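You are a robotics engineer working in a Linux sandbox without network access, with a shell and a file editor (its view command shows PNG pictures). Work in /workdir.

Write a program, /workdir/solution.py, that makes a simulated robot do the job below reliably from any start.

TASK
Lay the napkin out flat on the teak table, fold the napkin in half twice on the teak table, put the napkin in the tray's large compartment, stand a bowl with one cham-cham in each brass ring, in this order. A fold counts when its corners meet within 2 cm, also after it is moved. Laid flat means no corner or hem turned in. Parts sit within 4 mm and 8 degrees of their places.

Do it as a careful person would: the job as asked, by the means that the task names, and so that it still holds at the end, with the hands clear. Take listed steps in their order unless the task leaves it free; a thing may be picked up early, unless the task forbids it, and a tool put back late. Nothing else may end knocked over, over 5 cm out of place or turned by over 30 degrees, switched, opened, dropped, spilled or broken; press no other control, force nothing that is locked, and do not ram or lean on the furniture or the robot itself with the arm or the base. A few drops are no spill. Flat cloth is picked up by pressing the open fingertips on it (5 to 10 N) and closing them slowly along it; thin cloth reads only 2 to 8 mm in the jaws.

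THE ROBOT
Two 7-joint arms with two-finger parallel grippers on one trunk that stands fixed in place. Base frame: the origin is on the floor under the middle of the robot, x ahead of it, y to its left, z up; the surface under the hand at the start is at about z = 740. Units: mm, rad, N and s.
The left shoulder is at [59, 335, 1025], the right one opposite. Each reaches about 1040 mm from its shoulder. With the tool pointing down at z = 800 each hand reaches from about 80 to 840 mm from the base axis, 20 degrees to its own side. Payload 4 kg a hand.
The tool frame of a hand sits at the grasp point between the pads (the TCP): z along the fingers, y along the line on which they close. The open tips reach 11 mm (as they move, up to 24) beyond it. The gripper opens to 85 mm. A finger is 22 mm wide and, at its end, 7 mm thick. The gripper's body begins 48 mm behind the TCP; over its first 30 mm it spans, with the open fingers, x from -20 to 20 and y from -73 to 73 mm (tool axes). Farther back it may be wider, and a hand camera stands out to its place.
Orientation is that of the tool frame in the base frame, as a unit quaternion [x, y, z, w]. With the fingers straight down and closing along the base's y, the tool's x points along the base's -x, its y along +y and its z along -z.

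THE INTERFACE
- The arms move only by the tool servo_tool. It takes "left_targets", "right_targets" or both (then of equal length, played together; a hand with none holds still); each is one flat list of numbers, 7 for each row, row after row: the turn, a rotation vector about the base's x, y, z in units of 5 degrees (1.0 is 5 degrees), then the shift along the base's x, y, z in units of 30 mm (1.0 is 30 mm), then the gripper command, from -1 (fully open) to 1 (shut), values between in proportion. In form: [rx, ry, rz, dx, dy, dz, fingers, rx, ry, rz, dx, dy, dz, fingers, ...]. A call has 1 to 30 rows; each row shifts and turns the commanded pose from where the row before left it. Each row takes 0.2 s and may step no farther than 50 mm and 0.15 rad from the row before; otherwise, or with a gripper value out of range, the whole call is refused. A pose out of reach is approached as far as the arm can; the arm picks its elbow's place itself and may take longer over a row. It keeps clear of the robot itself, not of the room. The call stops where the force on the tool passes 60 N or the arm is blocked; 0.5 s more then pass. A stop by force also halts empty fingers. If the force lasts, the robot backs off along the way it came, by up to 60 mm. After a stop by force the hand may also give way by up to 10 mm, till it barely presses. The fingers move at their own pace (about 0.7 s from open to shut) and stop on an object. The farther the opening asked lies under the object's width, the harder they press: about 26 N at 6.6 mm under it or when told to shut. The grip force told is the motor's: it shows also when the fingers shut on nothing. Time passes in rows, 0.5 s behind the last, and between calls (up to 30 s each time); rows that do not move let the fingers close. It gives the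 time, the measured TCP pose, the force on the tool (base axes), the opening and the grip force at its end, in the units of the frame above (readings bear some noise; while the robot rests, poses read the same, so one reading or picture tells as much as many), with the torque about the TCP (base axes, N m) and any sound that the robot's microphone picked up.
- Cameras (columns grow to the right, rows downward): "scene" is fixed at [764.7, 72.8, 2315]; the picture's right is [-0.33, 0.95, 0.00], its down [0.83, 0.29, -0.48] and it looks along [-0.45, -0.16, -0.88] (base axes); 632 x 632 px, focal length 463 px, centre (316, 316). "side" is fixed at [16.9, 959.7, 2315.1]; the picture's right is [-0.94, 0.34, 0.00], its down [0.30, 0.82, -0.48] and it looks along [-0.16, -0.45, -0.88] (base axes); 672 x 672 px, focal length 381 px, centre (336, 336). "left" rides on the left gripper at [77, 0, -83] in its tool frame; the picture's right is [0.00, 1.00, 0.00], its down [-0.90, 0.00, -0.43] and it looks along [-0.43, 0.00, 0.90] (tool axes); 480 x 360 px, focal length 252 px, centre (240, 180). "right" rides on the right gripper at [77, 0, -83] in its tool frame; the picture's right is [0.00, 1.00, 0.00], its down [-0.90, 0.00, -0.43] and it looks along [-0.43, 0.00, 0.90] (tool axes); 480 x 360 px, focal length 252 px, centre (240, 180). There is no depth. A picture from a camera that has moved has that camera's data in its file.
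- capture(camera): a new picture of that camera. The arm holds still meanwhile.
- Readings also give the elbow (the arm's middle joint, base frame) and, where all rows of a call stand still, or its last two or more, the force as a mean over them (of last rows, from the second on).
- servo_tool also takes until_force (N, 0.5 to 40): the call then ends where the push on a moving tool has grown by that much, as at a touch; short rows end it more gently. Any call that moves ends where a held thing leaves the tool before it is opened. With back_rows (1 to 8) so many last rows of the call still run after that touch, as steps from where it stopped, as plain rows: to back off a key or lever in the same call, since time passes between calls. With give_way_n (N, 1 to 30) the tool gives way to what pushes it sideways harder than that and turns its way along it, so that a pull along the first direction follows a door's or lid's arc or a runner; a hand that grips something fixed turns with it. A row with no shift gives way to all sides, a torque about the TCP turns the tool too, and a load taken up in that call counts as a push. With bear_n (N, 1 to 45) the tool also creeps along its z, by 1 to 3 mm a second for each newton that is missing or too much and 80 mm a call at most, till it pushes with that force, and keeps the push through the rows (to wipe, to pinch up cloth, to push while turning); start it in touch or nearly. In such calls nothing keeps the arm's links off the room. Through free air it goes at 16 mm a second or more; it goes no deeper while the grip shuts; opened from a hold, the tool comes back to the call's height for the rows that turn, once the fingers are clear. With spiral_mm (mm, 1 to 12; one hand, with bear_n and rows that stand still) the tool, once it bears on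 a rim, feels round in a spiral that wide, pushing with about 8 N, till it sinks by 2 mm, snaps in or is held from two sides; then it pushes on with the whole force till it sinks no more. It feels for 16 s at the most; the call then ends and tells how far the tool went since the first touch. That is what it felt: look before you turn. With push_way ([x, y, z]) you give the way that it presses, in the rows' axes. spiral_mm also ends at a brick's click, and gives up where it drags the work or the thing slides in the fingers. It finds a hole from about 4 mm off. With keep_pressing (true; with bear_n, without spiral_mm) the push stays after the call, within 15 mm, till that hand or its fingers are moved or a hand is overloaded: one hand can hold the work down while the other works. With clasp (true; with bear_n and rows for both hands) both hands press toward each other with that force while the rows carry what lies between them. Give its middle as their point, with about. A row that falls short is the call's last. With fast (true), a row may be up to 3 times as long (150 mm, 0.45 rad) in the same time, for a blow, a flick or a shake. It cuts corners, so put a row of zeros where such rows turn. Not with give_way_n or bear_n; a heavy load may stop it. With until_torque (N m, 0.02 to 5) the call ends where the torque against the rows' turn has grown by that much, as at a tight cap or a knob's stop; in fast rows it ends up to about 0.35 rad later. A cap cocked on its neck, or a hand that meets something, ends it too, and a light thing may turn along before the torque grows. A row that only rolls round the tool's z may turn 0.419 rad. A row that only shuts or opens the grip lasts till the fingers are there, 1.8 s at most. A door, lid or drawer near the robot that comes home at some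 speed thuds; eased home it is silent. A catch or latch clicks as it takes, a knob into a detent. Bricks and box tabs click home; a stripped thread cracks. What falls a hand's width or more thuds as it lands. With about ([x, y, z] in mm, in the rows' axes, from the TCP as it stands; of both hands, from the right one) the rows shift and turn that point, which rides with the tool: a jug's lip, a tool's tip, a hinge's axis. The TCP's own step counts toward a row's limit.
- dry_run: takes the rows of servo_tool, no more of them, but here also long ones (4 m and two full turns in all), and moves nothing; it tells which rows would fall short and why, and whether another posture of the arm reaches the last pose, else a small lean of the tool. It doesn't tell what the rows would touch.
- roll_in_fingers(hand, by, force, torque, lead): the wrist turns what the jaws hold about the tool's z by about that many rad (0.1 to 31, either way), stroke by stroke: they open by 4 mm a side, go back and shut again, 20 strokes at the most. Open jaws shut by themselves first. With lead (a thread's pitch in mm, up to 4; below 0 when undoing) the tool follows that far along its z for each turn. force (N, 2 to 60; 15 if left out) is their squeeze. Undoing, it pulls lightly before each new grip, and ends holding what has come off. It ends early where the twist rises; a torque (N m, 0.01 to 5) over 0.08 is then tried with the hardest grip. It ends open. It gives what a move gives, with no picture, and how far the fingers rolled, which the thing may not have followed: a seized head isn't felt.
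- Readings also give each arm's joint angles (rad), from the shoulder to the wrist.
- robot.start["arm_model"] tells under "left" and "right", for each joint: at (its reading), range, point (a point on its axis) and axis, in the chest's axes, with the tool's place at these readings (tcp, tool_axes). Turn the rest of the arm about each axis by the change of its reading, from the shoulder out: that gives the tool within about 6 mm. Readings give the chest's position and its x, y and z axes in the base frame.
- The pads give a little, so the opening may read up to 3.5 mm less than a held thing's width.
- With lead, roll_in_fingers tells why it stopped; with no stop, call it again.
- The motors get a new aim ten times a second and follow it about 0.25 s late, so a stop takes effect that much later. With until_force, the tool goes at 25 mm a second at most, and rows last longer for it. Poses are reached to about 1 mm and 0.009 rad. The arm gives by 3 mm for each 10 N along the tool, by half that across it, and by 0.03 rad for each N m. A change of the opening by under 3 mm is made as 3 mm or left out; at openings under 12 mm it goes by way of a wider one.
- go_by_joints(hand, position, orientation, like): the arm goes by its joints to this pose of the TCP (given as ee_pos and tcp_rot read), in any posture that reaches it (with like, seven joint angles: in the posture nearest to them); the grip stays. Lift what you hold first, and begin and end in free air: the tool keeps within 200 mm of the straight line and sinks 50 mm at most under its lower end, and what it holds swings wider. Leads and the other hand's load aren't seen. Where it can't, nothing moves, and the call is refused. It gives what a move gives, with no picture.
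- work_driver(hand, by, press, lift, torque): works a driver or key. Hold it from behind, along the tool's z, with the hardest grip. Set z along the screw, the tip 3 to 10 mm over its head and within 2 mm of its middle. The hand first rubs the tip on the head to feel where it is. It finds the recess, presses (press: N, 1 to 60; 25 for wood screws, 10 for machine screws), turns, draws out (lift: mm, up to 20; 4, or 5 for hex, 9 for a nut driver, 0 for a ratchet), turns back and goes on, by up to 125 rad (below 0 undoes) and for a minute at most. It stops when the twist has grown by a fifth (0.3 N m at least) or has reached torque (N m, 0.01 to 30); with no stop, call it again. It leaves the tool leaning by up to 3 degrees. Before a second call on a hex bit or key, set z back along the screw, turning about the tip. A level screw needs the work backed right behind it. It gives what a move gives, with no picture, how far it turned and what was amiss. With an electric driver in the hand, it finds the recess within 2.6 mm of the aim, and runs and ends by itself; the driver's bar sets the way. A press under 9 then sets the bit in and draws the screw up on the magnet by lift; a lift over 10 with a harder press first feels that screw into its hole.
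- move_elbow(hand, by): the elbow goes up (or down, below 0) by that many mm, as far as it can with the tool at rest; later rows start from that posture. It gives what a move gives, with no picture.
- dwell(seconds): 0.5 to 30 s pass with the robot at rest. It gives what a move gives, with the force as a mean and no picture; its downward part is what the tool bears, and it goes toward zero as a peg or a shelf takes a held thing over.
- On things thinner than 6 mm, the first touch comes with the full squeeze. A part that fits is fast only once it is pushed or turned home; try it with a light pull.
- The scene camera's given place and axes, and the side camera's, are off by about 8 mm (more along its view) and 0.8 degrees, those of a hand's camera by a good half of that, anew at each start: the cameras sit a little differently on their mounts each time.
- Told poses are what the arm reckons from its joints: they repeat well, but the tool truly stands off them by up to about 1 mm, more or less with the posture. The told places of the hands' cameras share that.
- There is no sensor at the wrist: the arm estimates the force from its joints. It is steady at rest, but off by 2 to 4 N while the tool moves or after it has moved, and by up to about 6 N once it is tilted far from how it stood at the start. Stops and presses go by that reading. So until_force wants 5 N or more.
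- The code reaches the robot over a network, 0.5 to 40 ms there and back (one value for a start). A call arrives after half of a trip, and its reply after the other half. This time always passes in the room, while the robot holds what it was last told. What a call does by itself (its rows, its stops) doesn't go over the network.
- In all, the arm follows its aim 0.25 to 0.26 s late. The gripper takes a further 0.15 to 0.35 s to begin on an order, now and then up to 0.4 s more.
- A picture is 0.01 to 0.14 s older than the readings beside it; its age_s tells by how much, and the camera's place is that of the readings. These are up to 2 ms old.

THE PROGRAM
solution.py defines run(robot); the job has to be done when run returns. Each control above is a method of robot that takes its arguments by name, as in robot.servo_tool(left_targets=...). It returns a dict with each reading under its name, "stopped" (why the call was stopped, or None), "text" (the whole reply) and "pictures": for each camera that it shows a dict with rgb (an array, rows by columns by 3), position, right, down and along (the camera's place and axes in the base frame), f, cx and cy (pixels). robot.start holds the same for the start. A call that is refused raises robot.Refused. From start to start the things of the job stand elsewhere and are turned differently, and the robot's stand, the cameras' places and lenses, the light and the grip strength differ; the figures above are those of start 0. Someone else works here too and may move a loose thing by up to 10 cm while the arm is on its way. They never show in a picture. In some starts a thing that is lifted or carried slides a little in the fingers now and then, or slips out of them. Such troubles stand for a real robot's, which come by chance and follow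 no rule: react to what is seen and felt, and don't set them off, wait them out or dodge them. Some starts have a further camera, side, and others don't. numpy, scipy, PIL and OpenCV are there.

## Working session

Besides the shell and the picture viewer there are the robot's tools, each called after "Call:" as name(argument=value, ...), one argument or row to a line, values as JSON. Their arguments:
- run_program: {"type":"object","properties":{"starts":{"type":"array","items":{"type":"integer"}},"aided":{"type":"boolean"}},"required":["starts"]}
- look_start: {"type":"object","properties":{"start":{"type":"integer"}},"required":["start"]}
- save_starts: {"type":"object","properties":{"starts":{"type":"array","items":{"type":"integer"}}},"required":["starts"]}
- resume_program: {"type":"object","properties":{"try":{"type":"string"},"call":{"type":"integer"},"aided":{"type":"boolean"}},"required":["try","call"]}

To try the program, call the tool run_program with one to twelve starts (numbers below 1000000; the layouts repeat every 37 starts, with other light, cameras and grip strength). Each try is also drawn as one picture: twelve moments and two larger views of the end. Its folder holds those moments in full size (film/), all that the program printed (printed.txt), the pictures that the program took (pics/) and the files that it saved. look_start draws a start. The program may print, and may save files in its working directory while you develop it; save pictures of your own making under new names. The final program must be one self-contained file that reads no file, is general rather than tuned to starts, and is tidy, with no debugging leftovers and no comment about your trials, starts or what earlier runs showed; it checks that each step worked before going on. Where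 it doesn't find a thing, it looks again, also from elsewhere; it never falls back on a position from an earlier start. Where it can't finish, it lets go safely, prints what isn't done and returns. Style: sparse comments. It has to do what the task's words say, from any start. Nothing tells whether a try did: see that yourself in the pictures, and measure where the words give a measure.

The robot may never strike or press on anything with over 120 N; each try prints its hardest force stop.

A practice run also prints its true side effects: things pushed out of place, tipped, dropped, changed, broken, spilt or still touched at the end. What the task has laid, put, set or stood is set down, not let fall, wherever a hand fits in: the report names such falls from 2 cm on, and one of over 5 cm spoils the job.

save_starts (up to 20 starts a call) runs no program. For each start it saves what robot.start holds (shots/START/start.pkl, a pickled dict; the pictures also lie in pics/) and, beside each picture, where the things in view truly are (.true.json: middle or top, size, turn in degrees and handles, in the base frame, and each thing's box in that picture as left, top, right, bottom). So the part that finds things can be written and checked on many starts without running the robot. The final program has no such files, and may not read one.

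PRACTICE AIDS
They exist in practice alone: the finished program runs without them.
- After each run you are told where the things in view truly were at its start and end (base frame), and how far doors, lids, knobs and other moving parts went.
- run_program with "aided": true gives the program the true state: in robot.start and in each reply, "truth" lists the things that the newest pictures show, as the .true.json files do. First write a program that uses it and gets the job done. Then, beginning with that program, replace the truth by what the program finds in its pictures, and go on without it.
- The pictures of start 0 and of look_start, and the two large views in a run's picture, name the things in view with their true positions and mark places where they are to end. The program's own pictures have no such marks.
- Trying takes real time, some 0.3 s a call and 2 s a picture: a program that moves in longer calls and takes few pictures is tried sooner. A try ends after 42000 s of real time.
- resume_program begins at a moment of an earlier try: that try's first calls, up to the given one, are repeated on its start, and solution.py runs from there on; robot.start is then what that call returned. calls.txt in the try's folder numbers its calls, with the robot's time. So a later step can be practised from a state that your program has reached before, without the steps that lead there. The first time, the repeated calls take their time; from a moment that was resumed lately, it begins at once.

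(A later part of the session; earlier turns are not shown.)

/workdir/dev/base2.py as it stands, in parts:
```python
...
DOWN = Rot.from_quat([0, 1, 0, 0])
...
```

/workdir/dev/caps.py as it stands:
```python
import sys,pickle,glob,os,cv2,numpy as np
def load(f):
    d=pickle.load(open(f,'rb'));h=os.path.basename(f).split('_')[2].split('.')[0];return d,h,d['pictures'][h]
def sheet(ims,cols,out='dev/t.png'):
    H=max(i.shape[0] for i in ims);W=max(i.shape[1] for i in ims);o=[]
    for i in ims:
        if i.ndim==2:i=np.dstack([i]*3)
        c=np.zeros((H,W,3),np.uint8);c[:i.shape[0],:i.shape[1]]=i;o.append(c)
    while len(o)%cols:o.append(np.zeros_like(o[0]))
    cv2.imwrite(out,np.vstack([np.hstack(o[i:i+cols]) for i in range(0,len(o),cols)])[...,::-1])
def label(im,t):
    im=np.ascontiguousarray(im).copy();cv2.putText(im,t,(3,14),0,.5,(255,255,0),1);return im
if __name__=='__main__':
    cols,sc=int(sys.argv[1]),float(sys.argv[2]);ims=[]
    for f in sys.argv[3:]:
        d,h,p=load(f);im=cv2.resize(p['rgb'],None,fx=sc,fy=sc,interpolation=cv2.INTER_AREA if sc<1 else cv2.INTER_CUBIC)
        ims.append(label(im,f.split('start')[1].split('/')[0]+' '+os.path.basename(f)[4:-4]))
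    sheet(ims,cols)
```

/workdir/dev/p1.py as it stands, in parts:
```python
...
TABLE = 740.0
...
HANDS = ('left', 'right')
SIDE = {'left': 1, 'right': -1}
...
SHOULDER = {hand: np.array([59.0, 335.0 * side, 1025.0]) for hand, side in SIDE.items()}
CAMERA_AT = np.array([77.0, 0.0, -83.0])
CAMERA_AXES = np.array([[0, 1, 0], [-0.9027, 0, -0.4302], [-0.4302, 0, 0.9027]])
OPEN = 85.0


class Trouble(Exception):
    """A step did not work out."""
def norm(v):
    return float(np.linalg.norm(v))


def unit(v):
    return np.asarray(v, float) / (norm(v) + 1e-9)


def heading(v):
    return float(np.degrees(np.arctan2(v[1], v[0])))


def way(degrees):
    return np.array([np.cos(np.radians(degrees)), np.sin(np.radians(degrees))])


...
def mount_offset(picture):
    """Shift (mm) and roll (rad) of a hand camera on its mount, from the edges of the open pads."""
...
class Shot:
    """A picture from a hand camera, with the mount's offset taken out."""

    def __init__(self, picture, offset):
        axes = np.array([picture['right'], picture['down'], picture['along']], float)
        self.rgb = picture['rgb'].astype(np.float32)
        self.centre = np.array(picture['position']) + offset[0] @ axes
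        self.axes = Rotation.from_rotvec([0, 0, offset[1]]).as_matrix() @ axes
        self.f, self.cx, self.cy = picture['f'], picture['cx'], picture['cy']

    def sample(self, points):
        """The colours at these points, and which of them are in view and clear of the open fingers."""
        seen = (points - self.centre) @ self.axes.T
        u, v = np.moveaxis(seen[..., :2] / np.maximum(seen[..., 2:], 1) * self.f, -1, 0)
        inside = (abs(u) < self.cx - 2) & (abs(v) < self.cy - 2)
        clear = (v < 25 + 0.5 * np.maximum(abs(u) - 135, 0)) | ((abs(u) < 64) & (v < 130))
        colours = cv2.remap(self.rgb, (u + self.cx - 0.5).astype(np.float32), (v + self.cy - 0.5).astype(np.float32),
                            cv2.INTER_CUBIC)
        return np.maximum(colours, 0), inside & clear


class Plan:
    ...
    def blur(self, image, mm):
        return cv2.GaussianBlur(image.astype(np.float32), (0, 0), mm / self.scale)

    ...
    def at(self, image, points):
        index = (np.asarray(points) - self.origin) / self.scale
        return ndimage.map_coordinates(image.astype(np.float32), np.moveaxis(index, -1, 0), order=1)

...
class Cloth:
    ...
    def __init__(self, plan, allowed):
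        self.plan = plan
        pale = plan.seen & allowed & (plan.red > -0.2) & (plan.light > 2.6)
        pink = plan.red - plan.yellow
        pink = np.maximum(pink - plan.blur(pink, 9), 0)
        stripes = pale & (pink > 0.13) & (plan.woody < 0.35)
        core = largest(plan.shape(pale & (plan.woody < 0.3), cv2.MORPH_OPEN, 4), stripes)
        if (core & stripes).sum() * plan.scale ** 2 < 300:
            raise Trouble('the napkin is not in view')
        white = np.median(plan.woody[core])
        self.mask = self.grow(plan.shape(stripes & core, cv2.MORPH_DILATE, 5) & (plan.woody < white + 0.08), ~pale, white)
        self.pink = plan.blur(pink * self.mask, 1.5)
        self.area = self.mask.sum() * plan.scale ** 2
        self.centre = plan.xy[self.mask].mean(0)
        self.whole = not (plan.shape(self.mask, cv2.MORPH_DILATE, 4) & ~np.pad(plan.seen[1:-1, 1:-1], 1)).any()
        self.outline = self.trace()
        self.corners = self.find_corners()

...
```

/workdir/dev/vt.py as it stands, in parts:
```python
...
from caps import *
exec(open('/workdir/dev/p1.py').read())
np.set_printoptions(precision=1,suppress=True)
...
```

```bash
cd /workdir
python3 dev/caps.py 2 1 runs/017_start37/cap* runs/017_start23/cap*
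```

```text
(no output)
```

View /workdir/dev/t.png

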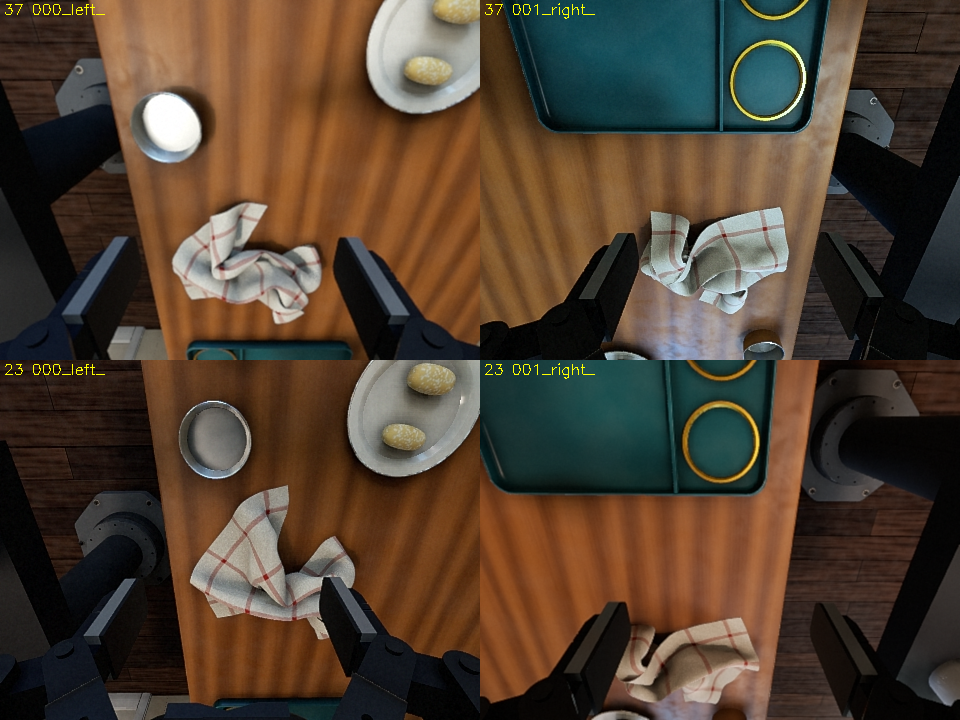

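```bash
cd /workdir; for r in 009_start148 009_start185 007_start0; do echo $r; grep '^go' runs/$r/log.txt | grep "'left'.*'right'" | sed -E "s/'left'|'right'|[(){}:]//g" | cut -c1-170 | head -16; done
```

```text
009_start148
go 10 5s 2.6 None  [489.5, 226.9, 899.6], [-0.7, 0.9, 2.1], 45.9, 0.1,  [424.8, -113.2, 800.0], [-0.3, -0.2, -0.9], 46.2, 0.1
go 7 22s 10.0 None  [489.7, 46.9, 830.0], [-1.9, 1.4, 1.6], 45.9, 0.1,  [423.7, -144.3, 775.7], [0.4, -0.2, -0.7], 1.9, 41.4
go 15 44s 18.8 None  [559.5, 52.3, 1079.7], [-2.4, -0.4, 1.0], 1.9, 41.5,  [559.7, -183.1, 1080.5], [-0.1, -1.2, -0.7], 1.9, 41.3
go 1 11s 19.6 None  [560.3, 57.5, 1080.3], [-3.5, -2.0, 0.6], 1.9, 41.1,  [559.5, -187.6, 1080.1], [-0.2, 1.5, -0.2], 1.9, 42.0
go 1 8s 20.4 None  [559.4, 60.3, 1079.7], [-2.0, -3.9, 0.3], 1.9, 41.9,  [559.7, -190.8, 1080.7], [1.1, 3.1, -0.6], 1.9, 41.4
go 22 26s 22.5 None  [644.2, 61.0, 1073.6], [-1.6, -3.7, 0.3], 1.9, 41.8,  [672.2, -189.9, 1071.8], [-1.1, 2.1, 0.2], 1.9, 42.1
009_start185
go 10 7s 2.6 None  [488.8, 228.2, 899.5], [-1.0, 0.8, 1.2], 46.9, 0.1,  [424.0, -114.1, 800.1], [0.5, 1.2, 0.1], 46.9, 0.2
go 7 32s 9.9 None  [489.7, 48.4, 830.2], [-0.9, 1.2, 1.0], 46.9, 0.0,  [423.8, -144.1, 775.7], [-0.1, 0.8, 0.9], 2.1, 28.6
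go 15 37s 18.3 None  [559.0, 53.6, 1080.2], [0.7, 0.0, -1.2], 0.0, 23.2,  [559.3, -183.4, 1079.7], [0.3, 0.7, -0.8], 2.1, 28.6
go 1 13s 19.8 None  [559.1, 57.7, 1080.2], [-0.2, 1.1, 0.0], 0.0, 23.4,  [559.7, -187.8, 1080.8], [-0.3, 1.1, 0.1], 2.1, 29.2
go 1 6s 20.5 None  [559.5, 61.5, 1079.9], [-0.1, 0.4, 0.0], 0.0, 23.5,  [559.7, -192.0, 1080.3], [0.4, 1.0, 0.1], 2.1, 29.1
go 1 7s 21.2 None  [559.1, 65.4, 1079.9], [-0.2, 0.6, 0.5], 0.0, 23.0,  [560.0, -195.9, 1079.8], [-0.3, -0.1, 1.0], 2.1, 28.4
go 1 5s 22.0 None  [559.6, 69.7, 1079.9], [-0.8, -0.1, -0.4], 0.0, 23.6,  [559.4, -200.6, 1080.1], [0.3, 0.1, -0.5], 2.1, 28.9
go 1 5s 22.7 None  [559.3, 73.4, 1079.8], [-0.6, -0.8, -0.2], 0.0, 23.6,  [559.7, -203.9, 1079.9], [0.1, 0.7, 1.0], 2.1, 28.6
go 1 6s 23.4 None  [559.7, 77.4, 1079.4], [0.5, -0.5, 0.1], 0.0, 23.3,  [560.2, -208.1, 1080.1], [0.8, 0.0, 0.2], 2.1, 29.0
go 1 6s 24.1 None  [559.8, 81.4, 1080.5], [1.2, -0.4, -1.0], 0.0, 23.5,  [559.5, -212.2, 1080.5], [0.3, 0.9, 2.2], 2.1, 28.8
go 22 19s 26.1 None  [653.5, 81.7, 1072.6], [-0.8, 0.2, -0.4], 0.0, 23.3,  [671.5, -210.5, 1072.0], [0.4, -1.2, 1.1], 2.1, 28.5
007_start0
go 10 6s 2.6 None  [489.5, 227.1, 899.6], [0.6, -0.1, 1.3], 46.4, 0.1,  [423.9, -114.4, 799.1], [1.1, -0.1, 1.1], 46.4, 0.1
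go 11 30s 10.5 None  [489.8, 126.2, 829.5], [-0.1, 0.1, 2.0], 46.4, 0.1,  [424.7, -144.6, 775.8], [-1.0, 1.2, 0.4], 2.0, 23.4
go 13 29s 19.6 None  [449.7, 44.4, 1120.1], [0.0, -0.4, 0.9], 2.0, 25.5,  [450.0, -194.1, 1120.6], [-0.3, 0.3, -1.3], 2.0, 23.6
go 1 7s 20.4 None  [450.6, 50.2, 1120.0], [-0.3, -3.2, 1.0], 2.0, 25.6,  [450.2, -200.1, 1120.2], [-1.0, 2.6, -0.8], 2.0, 24.0
go 1 7s 21.2 None  [449.9, 54.7, 1119.7], [-0.7, -8.7, 1.2], 2.0, 25.2,  [449.4, -204.6, 1120.3], [-0.7, 7.1, -0.3], 2.0, 23.5
```

```bash
cd /workdir; python3 dev/caps.py 4 0.8 runs/016_start1/cap_01[34]* $(ls runs/016_start11/cap*{held,carry,overbowl,set}* | sort | head -10)
```

```text
(no output)
```

View /workdir/dev/t.png

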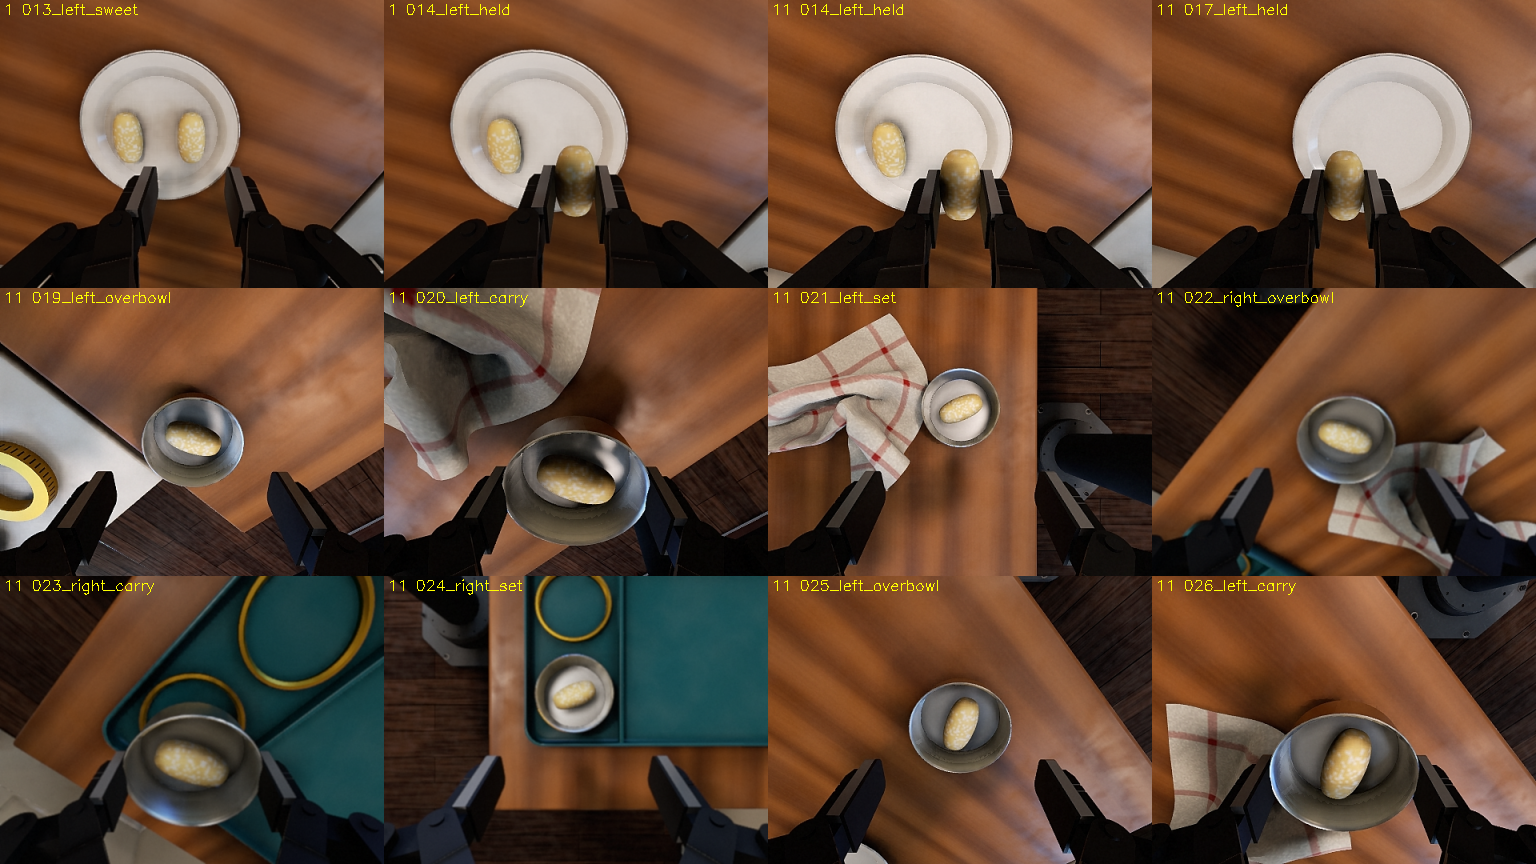

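```bash
cd /workdir; cat > dev/p2.py <<'E'


# ---------------------------------------------------------------- arms

def pose(xy, z, yaw, width, lean=(0, 0)):
    """Place of the fingertips, turn about the vertical, lean of the fingers toward x and y (degrees), and opening."""
    return np.array([xy[0], xy[1], z, yaw, lean[0], lean[1], width], float)


def changed(p, shift=(0, 0), z=None, width=None):
    return pose(p[:2] + shift, p[2] if z is None else z, p[3], p[6] if width is None else width, p[4:6])


def tool_frame(p):
    turn = Rotation.from_rotvec(np.radians([p[5], -p[4], 0])) * Rotation.from_euler('z', p[3], degrees=True) * DOWN
    beyond = np.sqrt(57 ** 2 - (p[6] / 2 - 6.3) ** 2) - 32.7
    return p[:3] - beyond * turn.apply([0, 0, 1]), turn


def posture(hand, p):
    """Joint angles for a pose with the elbow up, or None where the pose is out of easy reach."""
    tcp, turn = tool_frame(p)
    fingers = turn.apply([0, 0, 1])
    wrist = tcp - WRIST * fingers - SHOULDER[hand]
    span = norm(wrist)
    if not 265 < span < 716:
        return None
    upper = np.arccos(wrist[2] / span) - np.arccos((UPPER_ARM ** 2 + span ** 2 - FOREARM ** 2) / (2 * UPPER_ARM * span))
    elbow = np.arccos((span ** 2 - UPPER_ARM ** 2 - FOREARM ** 2) / (2 * UPPER_ARM * FOREARM))
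    bend = np.arccos(np.clip(np.append(np.sin(upper + elbow) * unit(wrist[:2]), np.cos(upper + elbow)) @ fingers, -1, 1))
    if bend > np.radians(107):
        return None
    swing, roll = SIDE[hand] * np.radians([heading(wrist), p[3] - heading(wrist)])
    return np.array([-swing, upper, 0, elbow, 0, bend, np.pi - roll])


def reaches(hand, p):
    return posture(hand, p) is not None


def leaned(hand, p, along=None, most=66):
    """The pose with the least extra lean that brings it into reach."""
    along = unit(p[:2] - SHOULDER[hand][:2]) if along is None else along
    for lean in sorted(range(-most, most + 1, 2), key=abs):
        tried = pose(p, p[2], p[3], p[6], p[4:6] + lean * along)
        if reaches(hand, tried):
            return tried
    raise Trouble(f'a place is out of the {hand} hand\'s reach')


def yaws(hand, xy, yaw, period):
    """All turns of that kind that the wrist can take at this place."""
    outward = heading(np.asarray(xy[:2]) - SHOULDER[hand][:2])
    return [turn for turn in yaw % period + np.arange(-720, 720, period) if 12 < SIDE[hand] * (turn - outward) < 348]


def nearest(values, to):
    return min(values, key=lambda value: norm(value - to))


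def view(hand, at, distance, yaw):
    """An open hand whose camera has this point in the clear part of its picture, as steeply as the arm allows."""
    outward = unit(at[:2] - SHOULDER[hand][:2])
    for lean in sorted(range(-30, 67, 3), key=abs):
        p = pose((0, 0), 0, yaw, OPEN, lean * outward - 10 * way(yaw))
        tcp, turn = tool_frame(p)
        p[:3] = at - turn.apply(CAMERA_AT + distance * np.array([-0.174, 0, 0.985])) - tcp
        if reaches(hand, p):
            return p
    raise Trouble(f'the {hand} camera cannot get a place into view')


def gap_between(first, second):
    """Room between two upright hands, each taken as discs for its wrist, camera and knuckles."""
    radii = np.array([54, 42, 25, 25])
    discs = [p[:2] + np.array([(0, 0), -77 * way(p[3]), 38 * way(p[3] + 90), 38 * way(p[3] - 90)]) for p in (first, second)]
    return (np.linalg.norm(discs[0][:, None] - discs[1], axis=-1) - radii - radii[:, None]).min()


class Arms:
    """Both arms, moved through poses. A leg maps hands to poses; it may also give a step (mm) and a least count of rows."""

    def __init__(self, robot):
        self.robot, self.reading = robot, dict(robot.start)
        self.offsets = {hand: mount_offset(robot.start['pictures'][hand]) for hand in HANDS}
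        self.pose = {hand: self.measured(hand, OPEN) for hand in HANDS}

    def measured(self, hand, width):
        turn, tcp = Rotation.from_quat(self.reading[hand + '_tcp_rot']), np.array(self.reading[hand + '_ee_pos'])
        fingers = turn.apply([0, 0, 1])
        p = pose((0, 0), 0, 0, width, np.degrees(np.arccos(np.clip(-fingers[2], -1, 1))) * unit(fingers[:2]))
        origin, unturned = tool_frame(p)
        yaw = np.degrees((turn * unturned.inv()).as_rotvec() @ -fingers)
        rough = heading(tcp - WRIST * fingers - SHOULDER[hand])
        rough += SIDE[hand] * (180 - np.degrees(self.reading[hand + '_joint angles'][6]))
        p[:4] = *(tcp - origin), yaw + 360 * round((rough - yaw) / 360)
        return p

    def width(self, hand):
        return self.reading[hand + '_grip_width']

    def force(self, hand):
        return np.array(self.reading[hand + '_ft_force'])

    def look(self, hand, past_fingers=False):
        return Shot(self.robot.capture(camera=hand)['pictures'][hand], self.offsets[hand], past_fingers)

    def move(self, *legs, rest=0):
        hands = [hand for hand in HANDS if any(hand in leg for leg in legs)]
        path = [{hand: self.pose[hand] for hand in hands}]
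        for leg in legs:
            start = path[-1]
            change = {hand: leg.get(hand, start[hand]) - start[hand] for hand in hands}
            shift = max(norm(tool_frame(start[hand] + change[hand])[0] - tool_frame(start[hand])[0]) for hand in hands)
            turn = max(abs(change[hand][3]) + norm(change[hand][4:6]) for hand in hands)
            count = int(np.ceil(max(leg.get('rows', 1), shift / leg.get('step', 44), turn / 8.4)))
            path += [{hand: start[hand] + change[hand] * (k + 1) / count for hand in hands} for k in range(count)]
        path += path[-1:] * rest
        for first in range(0, len(path) - 1, 30):
            self.play(path[first:first + 31])

    def play(self, path):
        rows = {}
        for hand in path[0]:
            frames = [tool_frame(poses[hand]) for poses in path]
            rows[hand + '_targets'] = [
                float(value) for (here, turn), (there, new_turn), poses in zip(frames, frames[1:], path[1:])
                for value in (*(new_turn * turn.inv()).as_rotvec(degrees=True) / 5, *(there - here) / 30,
                              np.clip(1 - 2 * poses[hand][6] / OPEN, -1, 1))]
        self.follow(path[-1], self.robot.servo_tool, **rows)

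    def follow(self, targets, control, **arguments):
        try:
            self.reading.update(control(**arguments))
        except self.robot.Refused as refusal:
            raise Trouble(f'a move was refused: {refusal}') from None
        short = any(norm(tool_frame(p)[0] - self.reading[hand + '_ee_pos']) > 12 for hand, p in targets.items())
        if short or self.reading['stopped'] or 'out of reach' in self.reading['text']:
            self.pose.update({hand: self.measured(hand, p[6]) for hand, p in targets.items()})
            raise Trouble(self.reading['stopped'] or 'a hand fell short')
        self.pose.update(targets)

    def route(self, start, targets):
        """Legs along straight lines, leaning where the way leaves easy reach."""
        count = 1 + int(max(norm(p[:3] - start[hand][:3]) for hand, p in targets.items()) / 130)
        return [{hand: leaned(hand, start[hand] + (p - start[hand]) * (k + 1) / count) for hand, p in targets.items()}
                for k in range(count)]

    def travel(self, targets, **others):
        """Takes empty hands over all that is on the table. A hand with no target steps aside."""
        targets = {hand: targets.get(hand, pose((300, 620 * SIDE[hand]), 1030, 100 * SIDE[hand], OPEN)) for hand in HANDS}

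        def high(poses):
            return {hand: leaned(hand, changed(p, z=max(p[2], CLEAR))) for hand, p in poses.items()}

        if min(p[2] for p in self.pose.values()) < CLEAR - 1:
            self.move(high(self.pose))
        above = high(targets)
        try:
            self.move(*self.route(self.pose, above), rest=1)
            astray = [hand for hand in HANDS if abs(self.reading[hand + '_joint angles'][2]) > 1.5]
        except Trouble:
            astray = sorted(HANDS, key=lambda hand: SIDE[hand] * (self.pose[hand][1] - above[hand][1]))
        for hand in astray:
            tcp, turn = tool_frame(above[hand])
            self.follow({hand: above[hand]}, self.robot.go_by_joints, hand=hand, position=tcp.tolist(),
                        orientation=turn.as_quat().tolist(), like=posture(hand, above[hand]).tolist())
        if astray or min(p[2] for p in targets.values()) < CLEAR:
            self.move(targets, rest=2)
E
python3 - <<'E'
s=open('/workdir/dev/p1.py').read()
s=s.replace("OPEN = 85.0\n","UPPER_ARM, FOREARM, WRIST = 420.8, 314.4, 309.5\nDOWN = Rotation.from_quat([0, 1, 0, 0])\nOPEN = 85.0\nCLEAR = TABLE + 100\n")
s=s.replace("def __init__(self, picture, offset):","def __init__(self, picture, offset, past_fingers=False):")
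s=s.replace("        self.f, self.cx, self.cy = picture['f'], picture['cx'], picture['cy']\n","        self.f, self.cx, self.cy = picture['f'], picture['cx'], picture['cy']\n        self.past_fingers = past_fingers\n")
s=s.replace("clear = (v < 25 + 0.5 * np.maximum(abs(u) - 135, 0)) | ((abs(u) < 64) & (v < 130))","clear = (v < 25 + 0.5 * np.maximum(abs(u) - 135, 0)) | ((abs(u) < 64) & (v < 130)) | self.past_fingers")
s=s.replace("self.pink = plan.blur(pink * self.mask, 1.5)","self.pink = plan.blur(np.minimum(pink, 0.14) * self.mask, 1.5)")
open('/workdir/dev/p1.py','w').write(s)
E
sed -i 's/def travel(self, targets, \*\*others):/def travel(self, targets):/' dev/p2.py
python3 dev/t2.py 2>&1 | head -3 | cut -c1-900
```

```text
runs/011_start148/cap_008_right.pkl [[ 379. -219.  741.]
 [ 367.   90.  745.]
 [ 676.   93.  749.]
```

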